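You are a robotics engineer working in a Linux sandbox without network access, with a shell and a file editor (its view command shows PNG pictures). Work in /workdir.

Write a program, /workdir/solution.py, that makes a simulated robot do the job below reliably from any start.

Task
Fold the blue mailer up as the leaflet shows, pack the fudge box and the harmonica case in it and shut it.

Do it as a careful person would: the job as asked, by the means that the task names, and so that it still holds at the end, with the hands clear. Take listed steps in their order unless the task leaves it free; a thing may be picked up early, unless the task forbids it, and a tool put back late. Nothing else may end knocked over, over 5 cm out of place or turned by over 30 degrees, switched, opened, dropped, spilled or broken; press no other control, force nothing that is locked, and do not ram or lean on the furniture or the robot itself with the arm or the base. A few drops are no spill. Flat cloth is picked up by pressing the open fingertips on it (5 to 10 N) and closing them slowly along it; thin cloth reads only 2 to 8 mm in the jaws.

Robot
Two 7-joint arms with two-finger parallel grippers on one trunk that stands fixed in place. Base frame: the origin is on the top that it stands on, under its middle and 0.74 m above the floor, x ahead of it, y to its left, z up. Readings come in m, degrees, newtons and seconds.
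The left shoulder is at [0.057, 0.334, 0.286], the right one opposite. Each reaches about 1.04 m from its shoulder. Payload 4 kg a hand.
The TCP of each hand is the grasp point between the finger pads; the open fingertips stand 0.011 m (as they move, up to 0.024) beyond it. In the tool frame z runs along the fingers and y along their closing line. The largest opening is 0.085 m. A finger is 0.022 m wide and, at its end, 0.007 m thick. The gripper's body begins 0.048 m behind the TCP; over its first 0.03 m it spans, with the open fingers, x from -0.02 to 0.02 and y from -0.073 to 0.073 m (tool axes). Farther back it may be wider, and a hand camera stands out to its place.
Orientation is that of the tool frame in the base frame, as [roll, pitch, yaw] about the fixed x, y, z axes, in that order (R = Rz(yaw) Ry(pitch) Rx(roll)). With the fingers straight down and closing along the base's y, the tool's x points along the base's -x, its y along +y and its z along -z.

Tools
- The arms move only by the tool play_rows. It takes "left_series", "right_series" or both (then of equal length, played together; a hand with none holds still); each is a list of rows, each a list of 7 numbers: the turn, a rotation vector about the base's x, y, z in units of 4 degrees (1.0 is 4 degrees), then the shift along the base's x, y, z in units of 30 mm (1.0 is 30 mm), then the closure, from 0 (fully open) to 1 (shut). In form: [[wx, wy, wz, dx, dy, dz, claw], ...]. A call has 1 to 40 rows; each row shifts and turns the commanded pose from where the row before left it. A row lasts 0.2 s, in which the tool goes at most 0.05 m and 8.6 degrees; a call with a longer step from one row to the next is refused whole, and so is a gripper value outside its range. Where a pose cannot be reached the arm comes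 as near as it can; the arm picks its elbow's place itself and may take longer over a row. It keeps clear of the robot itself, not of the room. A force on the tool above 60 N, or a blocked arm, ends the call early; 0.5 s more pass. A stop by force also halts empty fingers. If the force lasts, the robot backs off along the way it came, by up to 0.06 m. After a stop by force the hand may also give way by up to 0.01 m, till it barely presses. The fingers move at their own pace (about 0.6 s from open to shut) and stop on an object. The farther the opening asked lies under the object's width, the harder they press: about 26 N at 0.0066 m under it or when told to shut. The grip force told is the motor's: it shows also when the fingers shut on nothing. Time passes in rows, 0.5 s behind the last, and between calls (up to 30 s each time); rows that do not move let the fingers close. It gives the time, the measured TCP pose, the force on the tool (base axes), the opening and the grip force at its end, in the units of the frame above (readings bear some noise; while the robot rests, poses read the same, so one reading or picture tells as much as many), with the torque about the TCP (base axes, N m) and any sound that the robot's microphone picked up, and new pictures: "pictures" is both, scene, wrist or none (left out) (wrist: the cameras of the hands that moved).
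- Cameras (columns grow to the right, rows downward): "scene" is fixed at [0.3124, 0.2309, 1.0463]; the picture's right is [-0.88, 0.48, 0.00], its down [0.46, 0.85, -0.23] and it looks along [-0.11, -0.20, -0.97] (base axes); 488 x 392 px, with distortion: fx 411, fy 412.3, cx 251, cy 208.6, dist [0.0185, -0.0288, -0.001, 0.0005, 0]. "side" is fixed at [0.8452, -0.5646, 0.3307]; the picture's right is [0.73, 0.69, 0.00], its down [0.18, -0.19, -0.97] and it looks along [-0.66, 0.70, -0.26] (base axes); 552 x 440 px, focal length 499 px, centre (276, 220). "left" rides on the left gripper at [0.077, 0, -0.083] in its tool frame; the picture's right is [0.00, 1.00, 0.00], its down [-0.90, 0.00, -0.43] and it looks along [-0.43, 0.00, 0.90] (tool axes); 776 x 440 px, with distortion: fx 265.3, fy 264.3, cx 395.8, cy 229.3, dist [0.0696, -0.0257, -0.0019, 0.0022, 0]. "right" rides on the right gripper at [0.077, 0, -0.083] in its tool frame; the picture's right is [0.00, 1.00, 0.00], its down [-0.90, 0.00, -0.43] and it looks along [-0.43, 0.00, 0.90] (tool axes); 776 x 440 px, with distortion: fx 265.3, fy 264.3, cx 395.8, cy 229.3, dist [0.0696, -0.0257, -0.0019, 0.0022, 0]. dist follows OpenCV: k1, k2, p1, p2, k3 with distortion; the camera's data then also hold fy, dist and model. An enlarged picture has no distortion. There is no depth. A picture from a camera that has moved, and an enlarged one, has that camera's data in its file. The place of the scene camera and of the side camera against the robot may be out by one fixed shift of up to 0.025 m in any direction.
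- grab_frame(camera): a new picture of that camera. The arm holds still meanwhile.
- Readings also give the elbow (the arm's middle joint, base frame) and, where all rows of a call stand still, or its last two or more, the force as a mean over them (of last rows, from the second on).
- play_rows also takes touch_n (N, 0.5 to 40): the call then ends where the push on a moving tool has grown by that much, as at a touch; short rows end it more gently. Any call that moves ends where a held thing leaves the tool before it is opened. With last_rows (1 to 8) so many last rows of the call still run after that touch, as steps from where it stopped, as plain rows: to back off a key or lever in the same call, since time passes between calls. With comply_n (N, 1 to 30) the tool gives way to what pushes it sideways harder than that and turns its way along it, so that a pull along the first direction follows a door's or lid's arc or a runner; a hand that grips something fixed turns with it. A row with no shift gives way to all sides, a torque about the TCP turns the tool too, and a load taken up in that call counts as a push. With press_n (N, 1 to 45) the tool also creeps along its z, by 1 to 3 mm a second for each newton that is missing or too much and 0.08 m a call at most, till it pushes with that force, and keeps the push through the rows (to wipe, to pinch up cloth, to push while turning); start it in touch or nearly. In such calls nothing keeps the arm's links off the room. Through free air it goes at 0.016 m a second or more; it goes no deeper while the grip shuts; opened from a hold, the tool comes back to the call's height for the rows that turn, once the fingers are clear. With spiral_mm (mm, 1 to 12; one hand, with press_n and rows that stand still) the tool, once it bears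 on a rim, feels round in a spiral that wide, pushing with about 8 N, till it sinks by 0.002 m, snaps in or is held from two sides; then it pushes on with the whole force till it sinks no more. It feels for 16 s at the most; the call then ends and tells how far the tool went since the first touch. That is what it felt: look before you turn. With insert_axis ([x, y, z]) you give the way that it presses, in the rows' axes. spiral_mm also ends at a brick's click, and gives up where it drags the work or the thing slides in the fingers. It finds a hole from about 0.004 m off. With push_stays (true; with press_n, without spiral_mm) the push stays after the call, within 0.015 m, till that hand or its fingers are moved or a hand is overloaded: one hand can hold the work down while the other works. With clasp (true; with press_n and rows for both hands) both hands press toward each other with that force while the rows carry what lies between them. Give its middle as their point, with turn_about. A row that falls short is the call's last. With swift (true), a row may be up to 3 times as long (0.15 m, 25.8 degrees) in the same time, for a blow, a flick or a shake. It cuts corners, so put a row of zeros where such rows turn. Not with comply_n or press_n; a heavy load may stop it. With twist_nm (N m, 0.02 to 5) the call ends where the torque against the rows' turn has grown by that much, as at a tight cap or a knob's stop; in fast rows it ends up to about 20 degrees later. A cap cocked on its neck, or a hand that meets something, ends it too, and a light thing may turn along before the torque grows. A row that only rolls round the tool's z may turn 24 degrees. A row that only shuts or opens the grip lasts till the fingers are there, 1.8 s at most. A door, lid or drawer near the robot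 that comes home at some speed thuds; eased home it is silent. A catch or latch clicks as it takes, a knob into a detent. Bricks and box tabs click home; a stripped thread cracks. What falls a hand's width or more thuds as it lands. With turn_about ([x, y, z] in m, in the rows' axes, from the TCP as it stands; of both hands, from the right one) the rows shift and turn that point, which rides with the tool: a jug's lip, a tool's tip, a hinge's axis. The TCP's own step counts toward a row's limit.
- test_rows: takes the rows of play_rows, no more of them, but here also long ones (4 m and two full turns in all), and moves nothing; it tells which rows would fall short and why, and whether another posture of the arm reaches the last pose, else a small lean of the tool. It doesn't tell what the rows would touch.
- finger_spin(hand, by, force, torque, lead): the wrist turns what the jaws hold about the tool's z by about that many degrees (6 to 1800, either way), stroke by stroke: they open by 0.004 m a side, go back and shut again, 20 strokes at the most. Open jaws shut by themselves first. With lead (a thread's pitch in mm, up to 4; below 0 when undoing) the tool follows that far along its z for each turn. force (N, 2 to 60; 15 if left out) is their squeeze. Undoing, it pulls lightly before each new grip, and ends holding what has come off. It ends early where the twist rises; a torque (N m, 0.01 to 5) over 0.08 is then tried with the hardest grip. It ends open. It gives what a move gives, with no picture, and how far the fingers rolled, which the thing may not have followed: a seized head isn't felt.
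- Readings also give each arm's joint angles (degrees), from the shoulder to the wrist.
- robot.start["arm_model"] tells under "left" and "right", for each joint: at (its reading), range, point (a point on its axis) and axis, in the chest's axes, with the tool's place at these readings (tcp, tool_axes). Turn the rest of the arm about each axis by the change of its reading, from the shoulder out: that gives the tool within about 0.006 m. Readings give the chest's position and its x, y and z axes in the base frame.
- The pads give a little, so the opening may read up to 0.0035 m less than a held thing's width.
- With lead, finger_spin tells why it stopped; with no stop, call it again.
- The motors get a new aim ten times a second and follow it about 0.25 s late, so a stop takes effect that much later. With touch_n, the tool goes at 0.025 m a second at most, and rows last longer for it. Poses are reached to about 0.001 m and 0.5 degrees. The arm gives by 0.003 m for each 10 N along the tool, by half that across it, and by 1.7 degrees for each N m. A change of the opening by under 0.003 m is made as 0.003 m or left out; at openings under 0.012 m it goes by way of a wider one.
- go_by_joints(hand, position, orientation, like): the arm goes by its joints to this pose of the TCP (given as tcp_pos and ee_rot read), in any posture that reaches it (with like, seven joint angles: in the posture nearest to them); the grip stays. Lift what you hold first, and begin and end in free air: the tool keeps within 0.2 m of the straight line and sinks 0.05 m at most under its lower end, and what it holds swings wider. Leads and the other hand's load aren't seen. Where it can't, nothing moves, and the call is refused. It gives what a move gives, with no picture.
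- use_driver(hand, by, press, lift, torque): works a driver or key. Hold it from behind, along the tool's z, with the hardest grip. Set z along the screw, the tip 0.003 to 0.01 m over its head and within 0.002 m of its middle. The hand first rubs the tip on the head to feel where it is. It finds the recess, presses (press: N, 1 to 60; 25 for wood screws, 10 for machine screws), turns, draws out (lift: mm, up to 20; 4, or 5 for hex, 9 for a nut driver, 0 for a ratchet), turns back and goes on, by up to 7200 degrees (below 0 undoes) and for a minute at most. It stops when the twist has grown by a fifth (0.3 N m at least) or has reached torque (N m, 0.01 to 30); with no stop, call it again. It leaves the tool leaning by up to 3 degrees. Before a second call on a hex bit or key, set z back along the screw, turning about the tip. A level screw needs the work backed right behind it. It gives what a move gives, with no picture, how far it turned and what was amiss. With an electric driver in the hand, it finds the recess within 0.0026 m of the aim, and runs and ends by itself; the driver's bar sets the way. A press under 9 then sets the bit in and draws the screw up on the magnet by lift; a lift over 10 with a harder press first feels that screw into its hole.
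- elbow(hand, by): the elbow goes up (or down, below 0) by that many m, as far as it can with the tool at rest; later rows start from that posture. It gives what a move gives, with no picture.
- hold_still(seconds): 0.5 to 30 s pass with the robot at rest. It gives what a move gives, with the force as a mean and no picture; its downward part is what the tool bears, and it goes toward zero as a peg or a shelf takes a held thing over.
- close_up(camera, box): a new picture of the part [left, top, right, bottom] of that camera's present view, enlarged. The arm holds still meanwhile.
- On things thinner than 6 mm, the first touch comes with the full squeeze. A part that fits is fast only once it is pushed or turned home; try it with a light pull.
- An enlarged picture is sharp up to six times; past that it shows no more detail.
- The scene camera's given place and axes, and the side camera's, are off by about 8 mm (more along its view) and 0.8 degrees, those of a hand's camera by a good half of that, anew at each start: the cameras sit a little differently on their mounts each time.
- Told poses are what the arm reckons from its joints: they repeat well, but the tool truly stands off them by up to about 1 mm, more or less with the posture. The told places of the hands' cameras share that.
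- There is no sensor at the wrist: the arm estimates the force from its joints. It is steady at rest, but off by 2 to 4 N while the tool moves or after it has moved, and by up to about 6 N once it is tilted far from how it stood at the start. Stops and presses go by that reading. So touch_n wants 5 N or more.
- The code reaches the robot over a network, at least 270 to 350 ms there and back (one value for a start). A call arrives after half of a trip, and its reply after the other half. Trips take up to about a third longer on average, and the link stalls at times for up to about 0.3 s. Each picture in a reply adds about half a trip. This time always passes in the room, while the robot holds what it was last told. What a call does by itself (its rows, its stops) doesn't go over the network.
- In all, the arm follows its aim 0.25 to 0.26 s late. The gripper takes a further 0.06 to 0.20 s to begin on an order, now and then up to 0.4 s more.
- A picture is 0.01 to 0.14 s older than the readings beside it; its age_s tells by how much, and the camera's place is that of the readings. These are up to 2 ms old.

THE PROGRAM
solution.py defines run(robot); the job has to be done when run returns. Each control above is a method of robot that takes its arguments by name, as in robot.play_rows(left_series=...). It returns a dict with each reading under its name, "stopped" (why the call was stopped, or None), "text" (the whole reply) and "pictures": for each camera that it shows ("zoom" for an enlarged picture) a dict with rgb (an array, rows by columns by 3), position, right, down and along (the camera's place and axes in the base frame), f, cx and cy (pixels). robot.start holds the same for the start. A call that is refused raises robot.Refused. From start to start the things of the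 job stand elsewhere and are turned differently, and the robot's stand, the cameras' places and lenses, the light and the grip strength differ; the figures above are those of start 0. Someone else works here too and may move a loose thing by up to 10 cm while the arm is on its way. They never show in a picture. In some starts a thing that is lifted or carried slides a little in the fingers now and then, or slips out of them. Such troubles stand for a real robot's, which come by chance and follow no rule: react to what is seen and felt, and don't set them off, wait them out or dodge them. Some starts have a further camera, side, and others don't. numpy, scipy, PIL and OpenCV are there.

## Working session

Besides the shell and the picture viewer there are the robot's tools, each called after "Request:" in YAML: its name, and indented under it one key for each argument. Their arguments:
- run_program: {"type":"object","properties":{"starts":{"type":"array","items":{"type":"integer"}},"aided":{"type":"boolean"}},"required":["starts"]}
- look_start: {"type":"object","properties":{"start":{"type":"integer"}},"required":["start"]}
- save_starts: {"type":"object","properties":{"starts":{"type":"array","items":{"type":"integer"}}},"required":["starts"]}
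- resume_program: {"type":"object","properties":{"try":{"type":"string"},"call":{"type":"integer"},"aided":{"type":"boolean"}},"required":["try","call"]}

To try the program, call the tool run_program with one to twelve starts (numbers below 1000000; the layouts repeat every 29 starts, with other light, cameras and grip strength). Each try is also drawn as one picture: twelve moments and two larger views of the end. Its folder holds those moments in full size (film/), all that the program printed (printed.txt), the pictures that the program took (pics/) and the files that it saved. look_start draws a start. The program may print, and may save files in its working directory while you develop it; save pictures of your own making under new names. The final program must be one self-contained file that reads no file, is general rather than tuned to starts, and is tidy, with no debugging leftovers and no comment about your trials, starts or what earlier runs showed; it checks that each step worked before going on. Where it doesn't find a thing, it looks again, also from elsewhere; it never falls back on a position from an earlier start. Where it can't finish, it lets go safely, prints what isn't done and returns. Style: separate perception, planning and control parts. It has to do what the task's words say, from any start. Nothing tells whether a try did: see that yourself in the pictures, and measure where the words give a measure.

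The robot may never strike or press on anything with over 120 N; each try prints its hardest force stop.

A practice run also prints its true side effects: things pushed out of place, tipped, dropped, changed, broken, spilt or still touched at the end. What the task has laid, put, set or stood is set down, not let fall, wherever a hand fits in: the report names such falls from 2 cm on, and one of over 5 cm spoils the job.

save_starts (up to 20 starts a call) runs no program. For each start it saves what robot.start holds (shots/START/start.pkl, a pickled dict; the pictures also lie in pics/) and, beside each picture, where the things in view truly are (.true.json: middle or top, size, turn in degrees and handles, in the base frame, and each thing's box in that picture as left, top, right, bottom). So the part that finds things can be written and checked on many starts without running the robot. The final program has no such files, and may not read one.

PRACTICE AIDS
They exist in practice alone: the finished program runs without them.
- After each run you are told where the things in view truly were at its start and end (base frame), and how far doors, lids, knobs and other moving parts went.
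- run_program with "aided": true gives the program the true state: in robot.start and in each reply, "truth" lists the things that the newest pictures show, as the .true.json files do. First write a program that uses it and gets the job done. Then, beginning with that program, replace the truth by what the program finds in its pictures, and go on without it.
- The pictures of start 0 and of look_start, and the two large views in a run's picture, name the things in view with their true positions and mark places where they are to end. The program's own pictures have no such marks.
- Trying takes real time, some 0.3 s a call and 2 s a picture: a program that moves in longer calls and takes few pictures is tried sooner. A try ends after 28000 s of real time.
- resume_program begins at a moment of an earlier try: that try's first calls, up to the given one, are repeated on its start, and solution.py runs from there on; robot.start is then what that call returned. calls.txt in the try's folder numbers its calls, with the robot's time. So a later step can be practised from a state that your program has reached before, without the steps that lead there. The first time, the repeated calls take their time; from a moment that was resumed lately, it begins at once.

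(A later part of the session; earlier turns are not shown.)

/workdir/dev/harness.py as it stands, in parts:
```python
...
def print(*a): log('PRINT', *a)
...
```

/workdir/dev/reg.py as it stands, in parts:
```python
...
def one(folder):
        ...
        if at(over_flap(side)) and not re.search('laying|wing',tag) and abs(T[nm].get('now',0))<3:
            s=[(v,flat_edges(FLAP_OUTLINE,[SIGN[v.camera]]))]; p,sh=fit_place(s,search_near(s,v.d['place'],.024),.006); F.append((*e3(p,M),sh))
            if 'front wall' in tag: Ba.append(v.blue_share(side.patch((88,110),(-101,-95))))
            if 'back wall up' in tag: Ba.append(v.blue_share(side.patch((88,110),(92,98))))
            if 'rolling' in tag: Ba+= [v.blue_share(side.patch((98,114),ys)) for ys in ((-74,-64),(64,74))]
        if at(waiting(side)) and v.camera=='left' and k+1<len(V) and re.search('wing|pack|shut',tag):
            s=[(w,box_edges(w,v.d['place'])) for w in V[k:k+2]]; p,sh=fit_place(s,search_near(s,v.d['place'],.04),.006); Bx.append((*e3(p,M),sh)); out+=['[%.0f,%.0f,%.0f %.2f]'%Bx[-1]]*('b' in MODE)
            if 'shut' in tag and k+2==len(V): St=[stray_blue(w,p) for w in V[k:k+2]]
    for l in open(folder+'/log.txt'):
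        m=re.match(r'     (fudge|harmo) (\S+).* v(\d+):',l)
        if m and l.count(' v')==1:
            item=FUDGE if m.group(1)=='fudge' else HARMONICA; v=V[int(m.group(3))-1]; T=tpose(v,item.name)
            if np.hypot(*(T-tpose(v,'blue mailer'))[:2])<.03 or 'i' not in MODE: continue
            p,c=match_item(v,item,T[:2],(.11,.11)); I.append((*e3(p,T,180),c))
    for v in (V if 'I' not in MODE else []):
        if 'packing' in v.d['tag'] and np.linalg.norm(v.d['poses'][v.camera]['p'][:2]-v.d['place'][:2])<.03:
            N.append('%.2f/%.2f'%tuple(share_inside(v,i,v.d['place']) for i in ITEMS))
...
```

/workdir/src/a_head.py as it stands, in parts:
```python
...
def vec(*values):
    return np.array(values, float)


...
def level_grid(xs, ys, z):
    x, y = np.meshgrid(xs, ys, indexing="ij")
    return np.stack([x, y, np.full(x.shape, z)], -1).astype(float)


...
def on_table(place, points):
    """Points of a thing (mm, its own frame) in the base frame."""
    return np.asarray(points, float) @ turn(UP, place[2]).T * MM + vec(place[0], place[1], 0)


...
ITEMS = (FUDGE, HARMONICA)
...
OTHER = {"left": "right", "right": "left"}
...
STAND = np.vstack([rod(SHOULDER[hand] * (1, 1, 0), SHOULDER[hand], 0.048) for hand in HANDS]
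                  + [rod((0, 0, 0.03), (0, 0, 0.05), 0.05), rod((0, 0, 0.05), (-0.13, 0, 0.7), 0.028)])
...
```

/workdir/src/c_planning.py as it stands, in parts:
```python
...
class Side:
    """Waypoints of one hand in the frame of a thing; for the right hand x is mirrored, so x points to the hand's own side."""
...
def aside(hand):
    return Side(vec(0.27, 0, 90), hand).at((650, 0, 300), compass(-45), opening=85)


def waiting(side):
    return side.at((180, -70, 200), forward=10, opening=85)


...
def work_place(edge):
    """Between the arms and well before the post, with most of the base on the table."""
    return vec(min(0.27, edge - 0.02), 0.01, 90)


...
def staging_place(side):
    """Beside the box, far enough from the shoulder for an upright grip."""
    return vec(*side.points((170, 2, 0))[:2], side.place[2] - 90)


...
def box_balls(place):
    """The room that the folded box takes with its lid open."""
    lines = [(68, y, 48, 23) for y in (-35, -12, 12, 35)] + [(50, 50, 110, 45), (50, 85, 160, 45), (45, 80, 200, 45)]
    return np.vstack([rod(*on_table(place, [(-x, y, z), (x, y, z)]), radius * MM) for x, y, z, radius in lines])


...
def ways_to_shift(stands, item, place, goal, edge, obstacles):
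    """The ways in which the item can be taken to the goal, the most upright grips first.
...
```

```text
truly, at the start (base frame, m): blue mailer middle [0.217, -0.021, 0.002], turned 88.0 degrees; fudge box middle [0.185, -0.355, 0.011], turned 39.0 degrees; blue mailer inside top [0.213, -0.021, 0.003], turned 88.0 degrees; harmonica case middle [0.286, 0.326, 0.011], turned 147.0 degrees; blue mailer right front ear middle [0.305, 0.085, 0.002], turned to -0.0 degrees (shut 90.0, open 0.0); blue mailer front wall middle [0.303, -0.024, 0.002], turned to 0.0 degrees (shut 90.0, open 0.0); blue mailer right wall top middle [0.222, 0.136, 0.002], turned to 0.0 degrees (shut 90.0, open 0.0); blue mailer right inner wall middle [0.223, 0.171, 0.002], turned to 0.0 degrees (shut 90.0, open 0.0); blue mailer right outer wall middle [0.221, 0.1, 0.002], turned to -0.0 degrees (shut 90.0, open 0.0); blue mailer left front ear middle [0.299, -0.132, 0.002], turned to -0.0 degrees (shut 90.0, open 0.0); blue mailer right back ear middle [0.135, 0.09, 0.002], turned to 0.0 degrees (shut 90.0, open 0.0); blue mailer left inner wall middle [0.212, -0.213, 0.002], turned to 0.0 degrees (shut 90.0, open 0.0); blue mailer left wall top middle [0.213, -0.178, 0.002], turned to 0.0 degrees (shut 90.0, open 0.0); blue mailer back wall middle [0.131, -0.019, 0.002], turned to -0.0 degrees (shut 90.0, open 0.0); blue mailer left outer wall middle [0.214, -0.142, 0.002], turned to -0.0 degrees (shut 90.0, open 0.0)
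truly, at the end (base frame, m): blue mailer middle [0.268, 0.006, 0.002], turned 89.0 degrees; fudge box middle [0.272, 0.008, 0.014], turned 88.0 degrees; blue mailer inside top [0.264, 0.006, 0.003], turned 89.0 degrees; harmonica case middle [0.27, 0.007, 0.035], turned 89.0 degrees; blue mailer left wall top middle [0.267, -0.079, 0.067], turned to 87.0 degrees (shut 90.0, open 0.0); blue mailer right wall top middle [0.27, 0.091, 0.067], turned to 88.6 degrees (shut 90.0, open 0.0); blue mailer left front ear middle [0.298, -0.079, 0.033], turned to 89.5 degrees (shut 90.0, open 0.0); blue mailer right front ear middle [0.3, 0.091, 0.033], turned to 89.5 degrees (shut 90.0, open 0.0); blue mailer left outer wall middle [0.267, -0.082, 0.034], turned to 89.6 degrees (shut 90.0, open 0.0); blue mailer left lid wing middle [0.266, -0.067, 0.041], turned to 100.0 degrees (shut 90.0, open 0.0); blue mailer left inner wall middle [0.267, -0.075, 0.035], turned to 92.4 degrees (shut 90.0, open 0.0); blue mailer right outer wall middle [0.27, 0.095, 0.034], turned to 89.6 degrees (shut 90.0, open 0.0); blue mailer right lid wing middle [0.269, 0.079, 0.041], turned to 99.9 degrees (shut 90.0, open 0.0); blue mailer right inner wall middle [0.27, 0.087, 0.035], turned to 90.7 degrees (shut 90.0, open 0.0); blue mailer left back ear middle [0.238, -0.079, 0.032], turned to 89.5 degrees (shut 90.0, open 0.0); blue mailer right back ear middle [0.24, 0.092, 0.032], turned to 89.5 degrees (shut 90.0, open 0.0)
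truly, parts that move: blue mailer right front ear turns from 90 (shut) to 0 (open) degrees: -0 at the start, -14.1 to 115.7 on the way, 89.5 at the end; blue mailer front wall turns from 90 (shut) to 0 (open) degrees: 0 at the start, -7 to 142.2 on the way, 89.2 at the end; blue mailer right wall top turns from 90 (shut) to 0 (open) degrees: 0 at the start, 0 to 91.4 on the way, 88.6 at the end; blue mailer right inner wall turns from 90 (shut) to 0 (open) degrees: 0 at the start, 0 to 139.1 on the way, 90.7 at the end; blue mailer right outer wall turns from 90 (shut) to 0 (open) degrees: -0 at the start, -0.1 to 90.5 on the way, 89.6 at the end; blue mailer left front ear turns from 90 (shut) to 0 (open) degrees: -0 at the start, -14.1 to 121 on the way, 89.5 at the end; blue mailer right back ear turns from 90 (shut) to 0 (open) degrees: 0 at the start, -17.9 to 127.9 on the way, 89.5 at the end; blue mailer left inner wall turns from 90 (shut) to 0 (open) degrees: 0 at the start, 0 to 138.7 on the way, 92.4 at the end
Trouble in laying the blank ready: stopped in row 9 (left hand): the held thing left the tool

start 304: the program ran to its end; ended at 685 s after 193 calls; force stops 0; side effects: none; picture: runs/073_start304/film.png
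truly, at the start (base frame, m): blue mailer middle [0.26, -0.041, 0.002], turned 75.0 degrees; fudge box middle [0.268, -0.342, 0.011], turned -63.0 degrees; blue mailer inside top [0.256, -0.04, 0.003], turned 75.0 degrees; harmonica case middle [0.229, 0.325, 0.011], turned 113.0 degrees; blue mailer right front ear middle [0.371, 0.042, 0.002], turned to -0.0 degrees (shut 90.0, open 0.0); blue mailer right inner wall middle [0.31, 0.145, 0.002], turned to 0.0 degrees (shut 90.0, open 0.0); blue mailer right wall top middle [0.301, 0.111, 0.002], turned to 0.0 degrees (shut 90.0, open 0.0); blue mailer left front ear middle [0.314, -0.168, 0.002], turned to -0.0 degrees (shut 90.0, open 0.0); blue mailer right outer wall middle [0.291, 0.076, 0.002], turned to -0.0 degrees (shut 90.0, open 0.0); blue mailer front wall middle [0.343, -0.063, 0.002], turned to 0.0 degrees (shut 90.0, open 0.0); blue mailer left outer wall middle [0.229, -0.158, 0.002], turned to -0.0 degrees (shut 90.0, open 0.0); blue mailer left wall top middle [0.22, -0.192, 0.002], turned to 0.0 degrees (shut 90.0, open 0.0); blue mailer right back ear middle [0.206, 0.086, 0.002], turned to 0.0 degrees (shut 90.0, open 0.0); blue mailer left inner wall middle [0.211, -0.226, 0.002], turned to 0.0 degrees (shut 90.0, open 0.0)
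truly, at the end (base frame, m): blue mailer middle [0.266, 0.008, 0.002], turned 88.0 degrees; fudge box middle [0.269, 0.01, 0.014], turned 89.0 degrees; blue mailer inside top [0.262, 0.008, 0.003], turned 88.0 degrees; harmonica case middle [0.267, 0.011, 0.035], turned 88.0 degrees; blue mailer left wall top middle [0.263, -0.077, 0.067], turned to 90.6 degrees (shut 90.0, open 0.0); blue mailer right wall top middle [0.268, 0.093, 0.066], turned to 91.8 degrees (shut 90.0, open 0.0); blue mailer left front ear middle [0.293, -0.078, 0.033], turned to 89.5 degrees (shut 90.0, open 0.0); blue mailer right front ear middle [0.299, 0.092, 0.033], turned to 89.5 degrees (shut 90.0, open 0.0); blue mailer left outer wall middle [0.263, -0.081, 0.034], turned to 89.6 degrees (shut 90.0, open 0.0); blue mailer left lid wing middle [0.262, -0.065, 0.041], turned to 99.8 degrees (shut 90.0, open 0.0); blue mailer right outer wall middle [0.269, 0.096, 0.034], turned to 89.6 degrees (shut 90.0, open 0.0); blue mailer left inner wall middle [0.263, -0.074, 0.035], turned to 88.7 degrees (shut 90.0, open 0.0); blue mailer right lid wing middle [0.267, 0.081, 0.041], turned to 99.8 degrees (shut 90.0, open 0.0); blue mailer right inner wall middle [0.268, 0.089, 0.034], turned to 87.5 degrees (shut 90.0, open 0.0); blue mailer left back ear middle [0.233, -0.076, 0.032], turned to 89.5 degrees (shut 90.0, open 0.0); blue mailer right back ear middle [0.239, 0.094, 0.032], turned to 89.5 degrees (shut 90.0, open 0.0)
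truly, parts that move: blue mailer right front ear turns from 90 (shut) to 0 (open) degrees: -0 at the start, -15.6 to 117.7 on the way, 89.5 at the end; blue mailer right inner wall turns from 90 (shut) to 0 (open) degrees: 0 at the start, 0 to 139.5 on the way, 87.5 at the end; blue mailer right wall top turns from 90 (shut) to 0 (open) degrees: 0 at the start, 0 to 94.8 on the way, 91.8 at the end; blue mailer left front ear turns from 90 (shut) to 0 (open) degrees: -0 at the start, -15.6 to 118.9 on the way, 89.5 at the end; blue mailer right outer wall turns from 90 (shut) to 0 (open) degrees: -0 at the start, -0.1 to 90.4 on the way, 89.6 at the end; blue mailer front wall turns from 90 (shut) to 0 (open) degrees: 0 at the start, -6.3 to 142.9 on the way, 89.2 at the end; blue mailer left outer wall turns from 90 (shut) to 0 (open) degrees: -0 at the start, -0.1 to 90.4 on the way, 89.6 at the end; blue mailer left wall top turns from 90 (shut) to 0 (open) degrees: 0 at the start, -0.5 to 94.3 on the way, 90.6 at the end

start 305: the program ran to its end; ended at 730 s after 207 calls; force stops 0; side effects: none; picture: runs/073_start305/film.png
truly, at the start (base frame, m): blue mailer middle [0.167, -0.112, 0.002], turned 81.0 degrees; fudge box middle [0.181, -0.385, 0.011], turned -15.0 degrees; blue mailer inside top [0.163, -0.111, 0.003], turned 81.0 degrees; harmonica case middle [0.008, 0.172, 0.011], turned 94.0 degrees; blue mailer right front ear middle [0.268, -0.017, 0.002], turned to -0.0 degrees (shut 90.0, open 0.0); blue mailer front wall middle [0.252, -0.125, 0.002], turned to 0.0 degrees (shut 90.0, open 0.0); blue mailer right outer wall middle [0.186, 0.008, 0.002], turned to -0.0 degrees (shut 90.0, open 0.0); blue mailer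 right wall top middle [0.192, 0.043, 0.002], turned to 0.0 degrees (shut 90.0, open 0.0); blue mailer right inner wall middle [0.197, 0.078, 0.002], turned to 0.0 degrees (shut 90.0, open 0.0); blue mailer left front ear middle [0.234, -0.232, 0.002], turned to -0.0 degrees (shut 90.0, open 0.0); blue mailer right back ear middle [0.1, 0.009, 0.002], turned to 0.0 degrees (shut 90.0, open 0.0); blue mailer left outer wall middle [0.148, -0.231, 0.002], turned to -0.0 degrees (shut 90.0, open 0.0); blue mailer back wall middle [0.082, -0.098, 0.002], turned to -0.0 degrees (shut 90.0, open 0.0); blue mailer left wall top middle [0.143, -0.266, 0.002], turned to 0.0 degrees (shut 90.0, open 0.0); peg middle [0.226, -0.69, 0.008], turned 178.0 degrees; blue mailer left back ear middle [0.066, -0.206, 0.002], turned to 0.0 degrees (shut 90.0, open 0.0)
truly, at the end (base frame, m): blue mailer middle [0.258, 0.004, 0.002], turned 88.0 degrees; fudge box middle [0.262, 0.007, 0.014], turned 90.0 degrees; blue mailer inside top [0.254, 0.004, 0.003], turned 88.0 degrees; harmonica case middle [0.258, 0.006, 0.035], turned 88.0 degrees; blue mailer left wall top middle [0.255, -0.081, 0.067], turned to 88.1 degrees (shut 90.0, open 0.0); blue mailer right wall top middle [0.261, 0.089, 0.066], turned to 91.8 degrees (shut 90.0, open 0.0); blue mailer left front ear middle [0.286, -0.082, 0.033], turned to 89.5 degrees (shut 90.0, open 0.0); blue mailer right front ear middle [0.291, 0.088, 0.033], turned to 89.5 degrees (shut 90.0, open 0.0); blue mailer left outer wall middle [0.255, -0.085, 0.034], turned to 89.6 degrees (shut 90.0, open 0.0); blue mailer left lid wing middle [0.254, -0.069, 0.041], turned to 99.9 degrees (shut 90.0, open 0.0); blue mailer left inner wall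 middle [0.255, -0.078, 0.035], turned to 91.3 degrees (shut 90.0, open 0.0); blue mailer right outer wall middle [0.261, 0.092, 0.034], turned to 89.6 degrees (shut 90.0, open 0.0); blue mailer right lid wing middle [0.259, 0.077, 0.041], turned to 99.8 degrees (shut 90.0, open 0.0); blue mailer right inner wall middle [0.261, 0.085, 0.034], turned to 87.5 degrees (shut 90.0, open 0.0); blue mailer left back ear middle [0.226, -0.08, 0.032], turned to 89.5 degrees (shut 90.0, open 0.0); blue mailer right back ear middle [0.231, 0.09, 0.032], turned to 89.5 degrees (shut 90.0, open 0.0)
truly, parts that move: blue mailer right front ear turns from 90 (shut) to 0 (open) degrees: -0 at the start, -20.8 to 122.4 on the way, 89.5 at the end; blue mailer front wall turns from 90 (shut) to 0 (open) degrees: 0 at the start, -6.8 to 144.7 on the way, 89.2 at the end; blue mailer right outer wall turns from 90 (shut) to 0 (open) degrees: -0 at the start, -0.1 to 90.4 on the way, 89.6 at the end; blue mailer right wall top turns from 90 (shut) to 0 (open) degrees: 0 at the start, 0 to 94.8 on the way, 91.8 at the end; blue mailer right inner wall turns from 90 (shut) to 0 (open) degrees: 0 at the start, 0 to 139.3 on the way, 87.5 at the end; blue mailer left front ear turns from 90 (shut) to 0 (open) degrees: -0 at the start, -20.8 to 120.3 on the way, 89.5 at the end; blue mailer right back ear turns from 90 (shut) to 0 (open) degrees: 0 at the start, -16.5 to 138.3 on the way, 89.5 at the end; blue mailer left outer wall turns from 90 (shut) to 0 (open) degrees: -0 at the start, -0 to 90.4 on the way, 89.6 at the end

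start 312: the program ran to its end; ended at 738 s after 209 calls; force stops 0; side effects: none; picture: runs/073_start312/film.png
truly, at the start (base frame, m): blue mailer middle [0.262, -0.09, 0.002], turned 105.0 degrees; fudge box middle [0.247, -0.449, 0.011], turned 115.0 degrees; blue mailer inside top [0.258, -0.091, 0.003], turned 105.0 degrees; harmonica case middle [0.114, 0.152, 0.011], turned -84.0 degrees; blue mailer left front ear middle [0.372, -0.174, 0.002], turned to -0.0 degrees (shut 90.0, open 0.0); blue mailer left inner wall middle [0.311, -0.276, 0.002], turned to 0.0 degrees (shut 90.0, open 0.0); blue mailer front wall middle [0.345, -0.068, 0.002], turned to 0.0 degrees (shut 90.0, open 0.0); blue mailer left wall top middle [0.302, -0.242, 0.002], turned to 0.0 degrees (shut 90.0, open 0.0); blue mailer left outer wall middle [0.293, -0.207, 0.002], turned to -0.0 degrees (shut 90.0, open 0.0); blue mailer right front ear middle [0.316, 0.037, 0.002], turned to -0.0 degrees (shut 90.0, open 0.0); blue mailer left back ear middle [0.207, -0.217, 0.002], turned to 0.0 degrees (shut 90.0, open 0.0); peg middle [0.326, -0.69, 0.008], turned 178.0 degrees; blue mailer right outer wall middle [0.231, 0.027, 0.002], turned to -0.0 degrees (shut 90.0, open 0.0)
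truly, at the end (base frame, m): blue mailer middle [0.269, 0.006, 0.002], turned 88.0 degrees; fudge box middle [0.272, 0.006, 0.014], turned -92.0 degrees; blue mailer inside top [0.265, 0.006, 0.003], turned 88.0 degrees; harmonica case middle [0.269, 0.011, 0.035], turned 88.0 degrees; blue mailer left wall top middle [0.266, -0.079, 0.067], turned to 87.1 degrees (shut 90.0, open 0.0); blue mailer right wall top middle [0.272, 0.091, 0.066], turned to 91.0 degrees (shut 90.0, open 0.0); blue mailer left front ear middle [0.296, -0.08, 0.033], turned to 89.5 degrees (shut 90.0, open 0.0); blue mailer right front ear middle [0.302, 0.09, 0.033], turned to 89.5 degrees (shut 90.0, open 0.0); blue mailer left outer wall middle [0.266, -0.082, 0.034], turned to 89.6 degrees (shut 90.0, open 0.0); blue mailer right outer wall middle [0.272, 0.095, 0.034], turned to 89.6 degrees (shut 90.0, open 0.0); blue mailer left lid wing middle [0.265, -0.067, 0.041], turned to 100.0 degrees (shut 90.0, open 0.0); blue mailer left inner wall middle [0.266, -0.075, 0.035], turned to 92.3 degrees (shut 90.0, open 0.0); blue mailer right lid wing middle [0.27, 0.079, 0.041], turned to 99.9 degrees (shut 90.0, open 0.0); blue mailer right inner wall middle [0.272, 0.088, 0.034], turned to 88.3 degrees (shut 90.0, open 0.0); blue mailer left back ear middle [0.236, -0.078, 0.032], turned to 89.5 degrees (shut 90.0, open 0.0); blue mailer right back ear middle [0.242, 0.092, 0.032], turned to 89.5 degrees (shut 90.0, open 0.0)
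truly, parts that move: blue mailer left front ear turns from 90 (shut) to 0 (open) degrees: -0 at the start, -13.1 to 121.4 on the way, 89.5 at the end; blue mailer left inner wall turns from 90 (shut) to 0 (open) degrees: 0 at the start, 0 to 138.8 on the way, 92.3 at the end; blue mailer front wall turns from 90 (shut) to 0 (open) degrees: 0 at the start, -7.1 to 141.7 on the way, 89.2 at the end; blue mailer left wall top turns from 90 (shut) to 0 (open) degrees: 0 at the start, -0.5 to 90.5 on the way, 87.1 at the end; blue mailer left outer wall turns from 90 (shut) to 0 (open) degrees: -0 at the start, -0.1 to 90.4 on the way, 89.6 at the end; blue mailer right front ear turns from 90 (shut) to 0 (open) degrees: -0 at the start, -13.1 to 123.6 on the way, 89.5 at the end; blue mailer left back ear turns from 90 (shut) to 0 (open) degrees: 0 at the start, -16.7 to 134.2 on the way, 89.5 at the end; blue mailer right outer wall turns from 90 (shut) to 0 (open) degrees: -0 at the start, -0.1 to 90.4 on the way, 89.6 at the end
```

```bash
cd /workdir && cat > dev/ends.py <<'E'
"""montage of the end pictures of a run"""
import sys, glob, cv2, numpy as np
ims=[]
for d in sorted(glob.glob(f'/workdir/runs/{sys.argv[1]}_start*'), key=lambda s:int(s.split('start')[1])):
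    f=cv2.imread(d+'/film.png'); last=cv2.imread(sorted(glob.glob(d+'/film/*.png'))[-1])
    b,g,r=[last[...,k].astype(int) for k in range(3)]
    m=((b>1.4*r+8)&(b>1.15*g)&(b>50)).astype(np.uint8); m=cv2.morphologyEx(m,cv2.MORPH_CLOSE,np.ones((7,7))); m=cv2.morphologyEx(m,cv2.MORPH_OPEN,np.ones((25,25)))
    n,l,st,c=cv2.connectedComponentsWithStats(m); k=1+np.argmax(c[1:,1]) if n>1 else 0
    x,y=c[k]; im=cv2.getRectSubPix(last,(150,100),(float(x),float(y))); im=cv2.resize(im,None,fx=2,fy=2,interpolation=cv2.INTER_CUBIC)
    im=np.clip(im*(150/max(np.percentile(im,80),30)),0,255).astype(np.uint8)
    cv2.putText(im,d.split('start')[1],(3,16),0,0.55,(0,255,255),1); ims.append(im)
ims+=[np.zeros_like(ims[0])]*(-len(ims)%4)
cv2.imwrite('/workdir/v/a.png',np.vstack([np.hstack(ims[k:k+4]) for k in range(0,len(ims),4)]))
E
python3 dev/ends.py 073; ls runs/073_start290; head runs/073_*/printed.txt | grep -v "^$" | cut -c1-150
```

```text
calls.txt
film
film.png
pics
printed.txt
solution.py
==> runs/073_start290/printed.txt <==
Trouble in packing the fudge box: stopped in row 6 (right hand): the held thing left the tool
==> runs/073_start291/printed.txt <==
==> runs/073_start294/printed.txt <==
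Trouble in packing the harmonica case: the harmonica case is not between the fingers
==> runs/073_start295/printed.txt <==
==> runs/073_start297/printed.txt <==
==> runs/073_start299/printed.txt <==
==> runs/073_start300/printed.txt <==
==> runs/073_start301/printed.txt <==
Trouble in laying the blank ready: the fudge box is not between the fingers
==> runs/073_start302/printed.txt <==
Trouble in laying the blank ready: stopped in row 9 (left hand): the held thing left the tool
==> runs/073_start304/printed.txt <==
==> runs/073_start305/printed.txt <==
==> runs/073_start312/printed.txt <==
```

View /workdir/v/a.png

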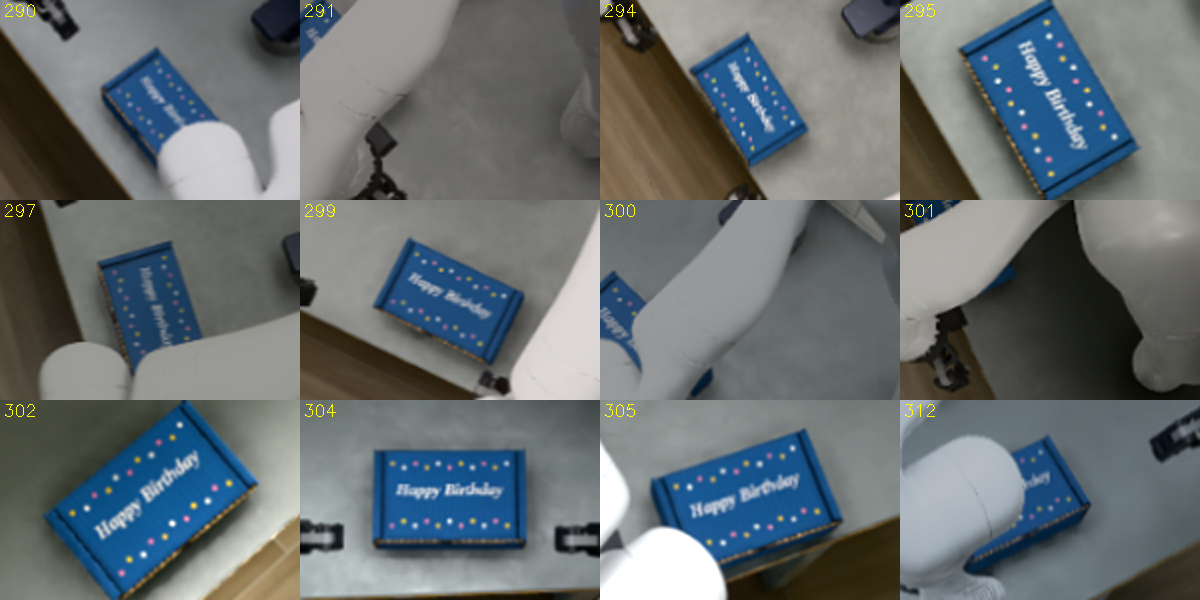

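```bash
cd /workdir && cat > dev/ends.py <<'E'
"""montage of the last hand-camera pictures of a run, cut round the box"""
import sys, glob, cv2, numpy as np
ims=[]
for d in sorted(glob.glob(f'/workdir/runs/{sys.argv[1]}_start*'), key=lambda s:int(s.split('start')[1])):
    last=cv2.imread(sorted(glob.glob(d+'/pics/*right.png'))[-1])
    im=cv2.resize(last[20:320,130:580],None,fx=2/3,fy=2/3,interpolation=cv2.INTER_AREA)
    im=np.clip(im*(150/max(np.percentile(im,80),30)),0,255).astype(np.uint8)
    cv2.putText(im,d.split('start')[1],(3,16),0,0.55,(0,255,255),1); ims.append(im)
ims+=[np.zeros_like(ims[0])]*(-len(ims)%4)
cv2.imwrite('/workdir/v/a.png',np.vstack([np.hstack(ims[k:k+4]) for k in range(0,len(ims),4)]))
E
python3 dev/ends.py 073; ls runs/073_start290/pics | tail -4
```

```text
267_left.json
267_left.png
268_right.json
268_right.png
```

View /workdir/v/a.png

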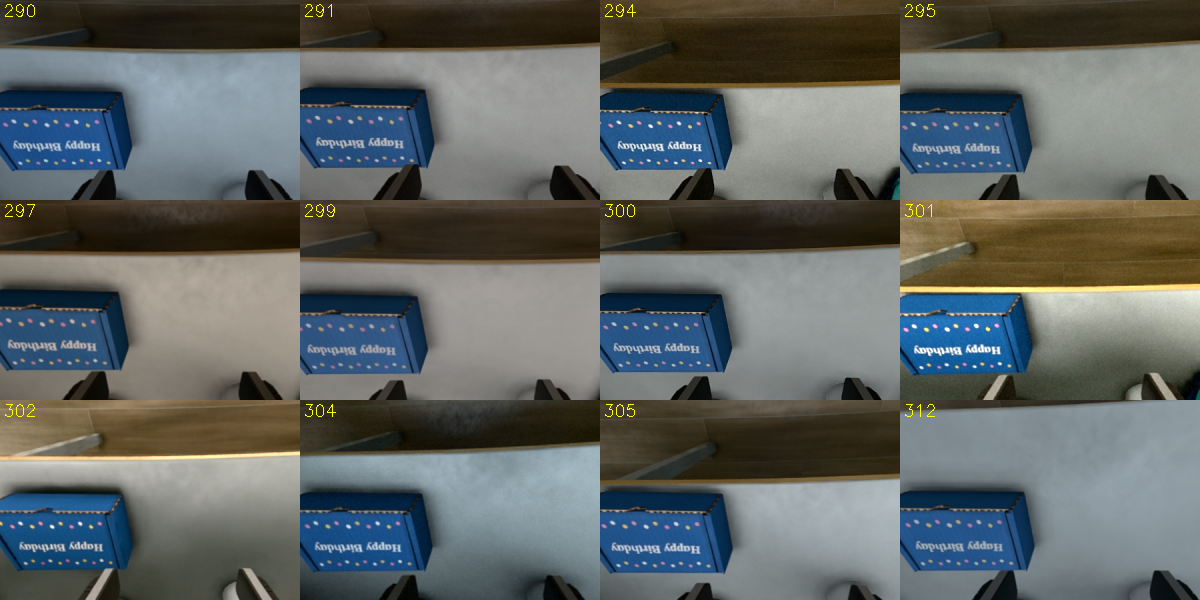

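```bash
cd /workdir && sed -n '1,45p' runs/073_start301/calls.txt | awk '{printf "%s:%s:%s ", $1,$2,substr($4,1,4)}'; echo; ls runs/073_start301/pics/*.png | head -24 | xargs -n1 basename | tr '\n' ' '; echo; ls runs/073_start294/pics/*.png | tail -28 | xargs -n1 basename | tr '\n' ' '
```

```text
1:9.0:go_b 2:14.8:go_b 3:17.9:play 4:18.2:grab 5:18.7:grab 6:21.9:play 7:22.3:grab 8:22.9:grab 9:26.1:play 10:26.4:grab 11:26.9:grab 12:50.2:play 13:52.3:play 14:59.0:play 15:63.2:play 16:63.6:grab 17:64.1:grab 18:68.8:play 19:71.6:play 20:78.1:play 21:81.8:play 22:82.0:grab 23:82.7:grab 24:87.4:play 25:90.1:play 26:95.2:play 27:98.6:play 28:98.9:grab 29:99.5:grab 30:102.2:play 31:104.3:play 32:109.0:play 33:110.0:play 34:110.4:grab 35:111.0:grab 36:115.7:play 37:116.1:test 38:122.7:play 39:123.1:grab 40:125.1:play 41:127.2:play 42:129.2:play 43:133.4:play 44:139.2:play 45:141.2:play 
000_left.png 000_right.png 000_scene.png 000_side.png 006_left.png 007_right.png 010_left.png 011_right.png 013_left.png 014_right.png 022_left.png 023_right.png 031_left.png 032_right.png 039_left.png 040_right.png 047_left.png 048_right.png 054_left.png 065_left.png 066_right.png 072_left.png 073_right.png 075_left.png 
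173_right.png 179_left.png 187_right.png 195_left.png 196_right.png 200_right.png 209_right.png 217_right.png 220_left.png 221_right.png 226_left.png 235_left.png 245_left.png 246_right.png 248_left.png 249_right.png 251_right.png 253_right.png 255_right.png 258_left.png 259_right.png 266_left.png 275_left.png 283_left.png 286_left.png 287_right.png 296_left.png 297_right.png 
```

```bash
cd /workdir && python3 - <<'E'
import cv2, numpy as np
L=[('301',n) for n in ('047_left','054_left','065_left')]+[('294',n) for n in ('226_left','235_left','245_left')]
ims=[]
for s,n in L:
    im=cv2.resize(cv2.imread(f'runs/073_start{s}/pics/{n}.png'),None,fx=.55,fy=.55,interpolation=cv2.INTER_AREA); cv2.putText(im,s+' '+n,(3,16),0,0.55,(0,255,255),1); ims.append(im)
cv2.imwrite('v/a.png',np.vstack([np.hstack(ims[:3]),np.hstack(ims[3:])]))
E
```

```text
(no output)
```

View /workdir/v/a.png

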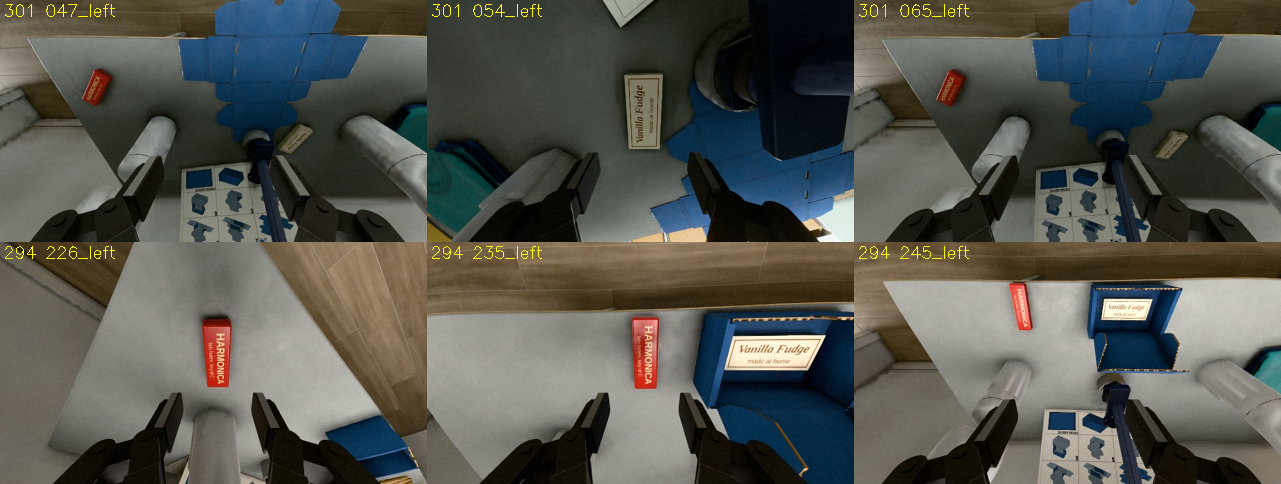

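```bash
cd /workdir && grep -H "MOVED [fh]" runs/05[5-9]_*/log.txt runs/06[0-8]_*/log.txt 2>/dev/null | sed 's/runs\///; s/\/log.txt//; s/  */ /g' | cut -c1-130 | head -20
cat > dev/plan3.py <<'E'
import os; os.environ['OMP_NUM_THREADS']='1'; os.environ['OPENBLAS_NUM_THREADS']='1'
exec(open('/workdir/dev/plan.py').read().split("if __name__ == '__main__':\n  for")[0])
from multiprocessing import Pool
edge=float(sys.argv[1]); item=ITEMS[int(sys.argv[2])]; box=work_place(edge)
def clearance(p):
    pts = on_table(p, level_grid(np.linspace(-.5, .5, 13) * item.length, np.linspace(-.5, .5, 5) * item.width, 0)).reshape(-1, 3)[:, :2]
    d=np.maximum(np.abs(pts-box[:2])-(0.0555,0.0885),0)
    return min(np.linalg.norm(d,axis=1).min(), cdist(pts, [(0.057, .334), (0, 0)]).min()-0.048, edge-pts[:,0].max()+0.02)
def reach(p):
    if clearance(p)<0.01: return ' '
    hand='left'; st = {hand: {hand: waiting(Side(box, hand)), OTHER[hand]: aside(OTHER[hand])}}
    w = next(ways_to_shift(st, item, p, staging_place(Side(box, hand)), edge, np.vstack([STAND, box_balls(box)])), None)
    return '#' if w is None else '.'
if __name__=='__main__':
    xs=np.arange(box[0]+0.08,box[0]-0.125,-0.02); ys=np.arange(0.30,0.075,-0.02); yaws=(-30,0,30,90)
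    with Pool(2) as P: R=np.array(P.map(reach,[vec(x,y,a) for x in xs for y in ys for a in yaws],4)).reshape(len(xs),len(ys),-1)
    print('      ' + ' '.join('%4.0f' % (y * 1000) for y in ys))
    for x, r in zip(xs, R): print('%4.0f  ' % (x * 1000) + '|'.join(''.join(c) for c in r))
E
python3 dev/plan3.py 0.375 1; python3 dev/plan3.py 0.375 0
```

```text
061_start90: #17 MOVED harmonica case [0.196, 0.25, 0.011]/-13 -> [0.142, 0.241, 0.011]/-10/0
061_start90: #18 MOVED harmonica case [0.142, 0.241, 0.011]/-10 -> [0.099, 0.233, 0.011]/-7/0
061_start92: #17 MOVED harmonica case [0.288, 0.268, 0.011]/4 -> [0.279, 0.303, 0.011]/-3/0
061_start92: #18 MOVED harmonica case [0.279, 0.303, 0.011]/-3 -> [0.266, 0.354, 0.011]/-8/0
065_start101: #149 MOVED fudge box [0.271, -0.163, 0.011]/0 -> [0.216, -0.164, 0.011]/0/0
065_start101: #150 MOVED fudge box [0.216, -0.164, 0.011]/0 -> [0.193, -0.165, 0.011]/0/0
065_start114: #180 MOVED harmonica case [0.27, 0.178, 0.011]/-2 -> [0.239, 0.216, 0.011]/-2/0
065_start114: #181 MOVED harmonica case [0.239, 0.216, 0.011]/-2 -> [0.23, 0.226, 0.01]/-2/0
066_start118: #156 MOVED fudge box [0.27, -0.321, 0.011]/-176 -> [0.235, -0.363, 0.011]/-177/0
066_start118: #157 MOVED fudge box [0.235, -0.363, 0.011]/-177 -> [0.221, -0.377, 0.01]/-176/0
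       300  280  260  240  220  200  180  160  140  120  100   80
 350     .|   .|   .|   .|   .|   .|   .|    |    |    |    |    
 330     .|   .|   .|   .|   .|   .|   .|    |    |    |    |    
 310  ....|....|....|....|....|....|....|#.. |#.  |    |    |    
 290  ....|....|....|....|....|....|....|#.. | .  |    |    |    
 270  ....|....|....|....|....|...#|....|#.. | #  |    |    |    
 250  ....|....|....|....|...#|...#|...#|##. | #  |    |    |    
 230  ....|....|....|...#|...#|...#|#..#|##. | #. |    |    |    
 210  ....|....|...#|...#|...#|...#|#..#|##. | #. |    |    |    
 190  ....|...#|...#|...#|...#|...#|#..#|##. | #. |  # |    |    
 170  ....|...#|...#|...#|...#|#..#|#..#|##.#| #.#|  ##|   #|   #
 150    .#|  .#|...#|...#|...#|#..#|#..#|##.#|##.#|####|  ##|   #
       300  280  260  240  220  200  180  160  140  120  100   80
 350     .|   .|   .|   .|   .|   .|   .|    |    |    |    |    
 330     .|   .|   .|   .|   .|   .|   .|    |    |    |    |    
 310  ....|....|....|....|....|....|....|#.. | .  |    |    |    
 290  ....|....|....|....|....|....|....|#.. | .  |    |    |    
 270  ....|....|....|....|....|...#|....|##. | #  |    |    |    
 250  ....|....|....|....|...#|...#|...#|##. | #  |    |    |    
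 230  ....|....|....|...#|...#|...#|#..#|##. | #  |    |    |    
 210  ....|....|...#|...#|...#|...#|#..#|##. | #. |    |    |    
 190  ....|...#|...#|...#|...#|...#|#..#|##. | #. |    |    |    
 170    .#|...#|...#|...#|...#|#..#|#..#|##.#| #.#|  ##|   #|   #
 150     #|  .#|...#|...#|...#|#..#|#..#|##.#|##.#|  ##|   #|   #
```

```bash
cd /workdir && cmp solution.py old/solution_073.py && echo same && wc -l solution.py && grep -n -i -E "truth|open\(|pickle|np\.load|imwrite|\.save\(|start [0-9]|run [0-9]|trial|debug" solution.py
```

```text
same
1494 solution.py
```

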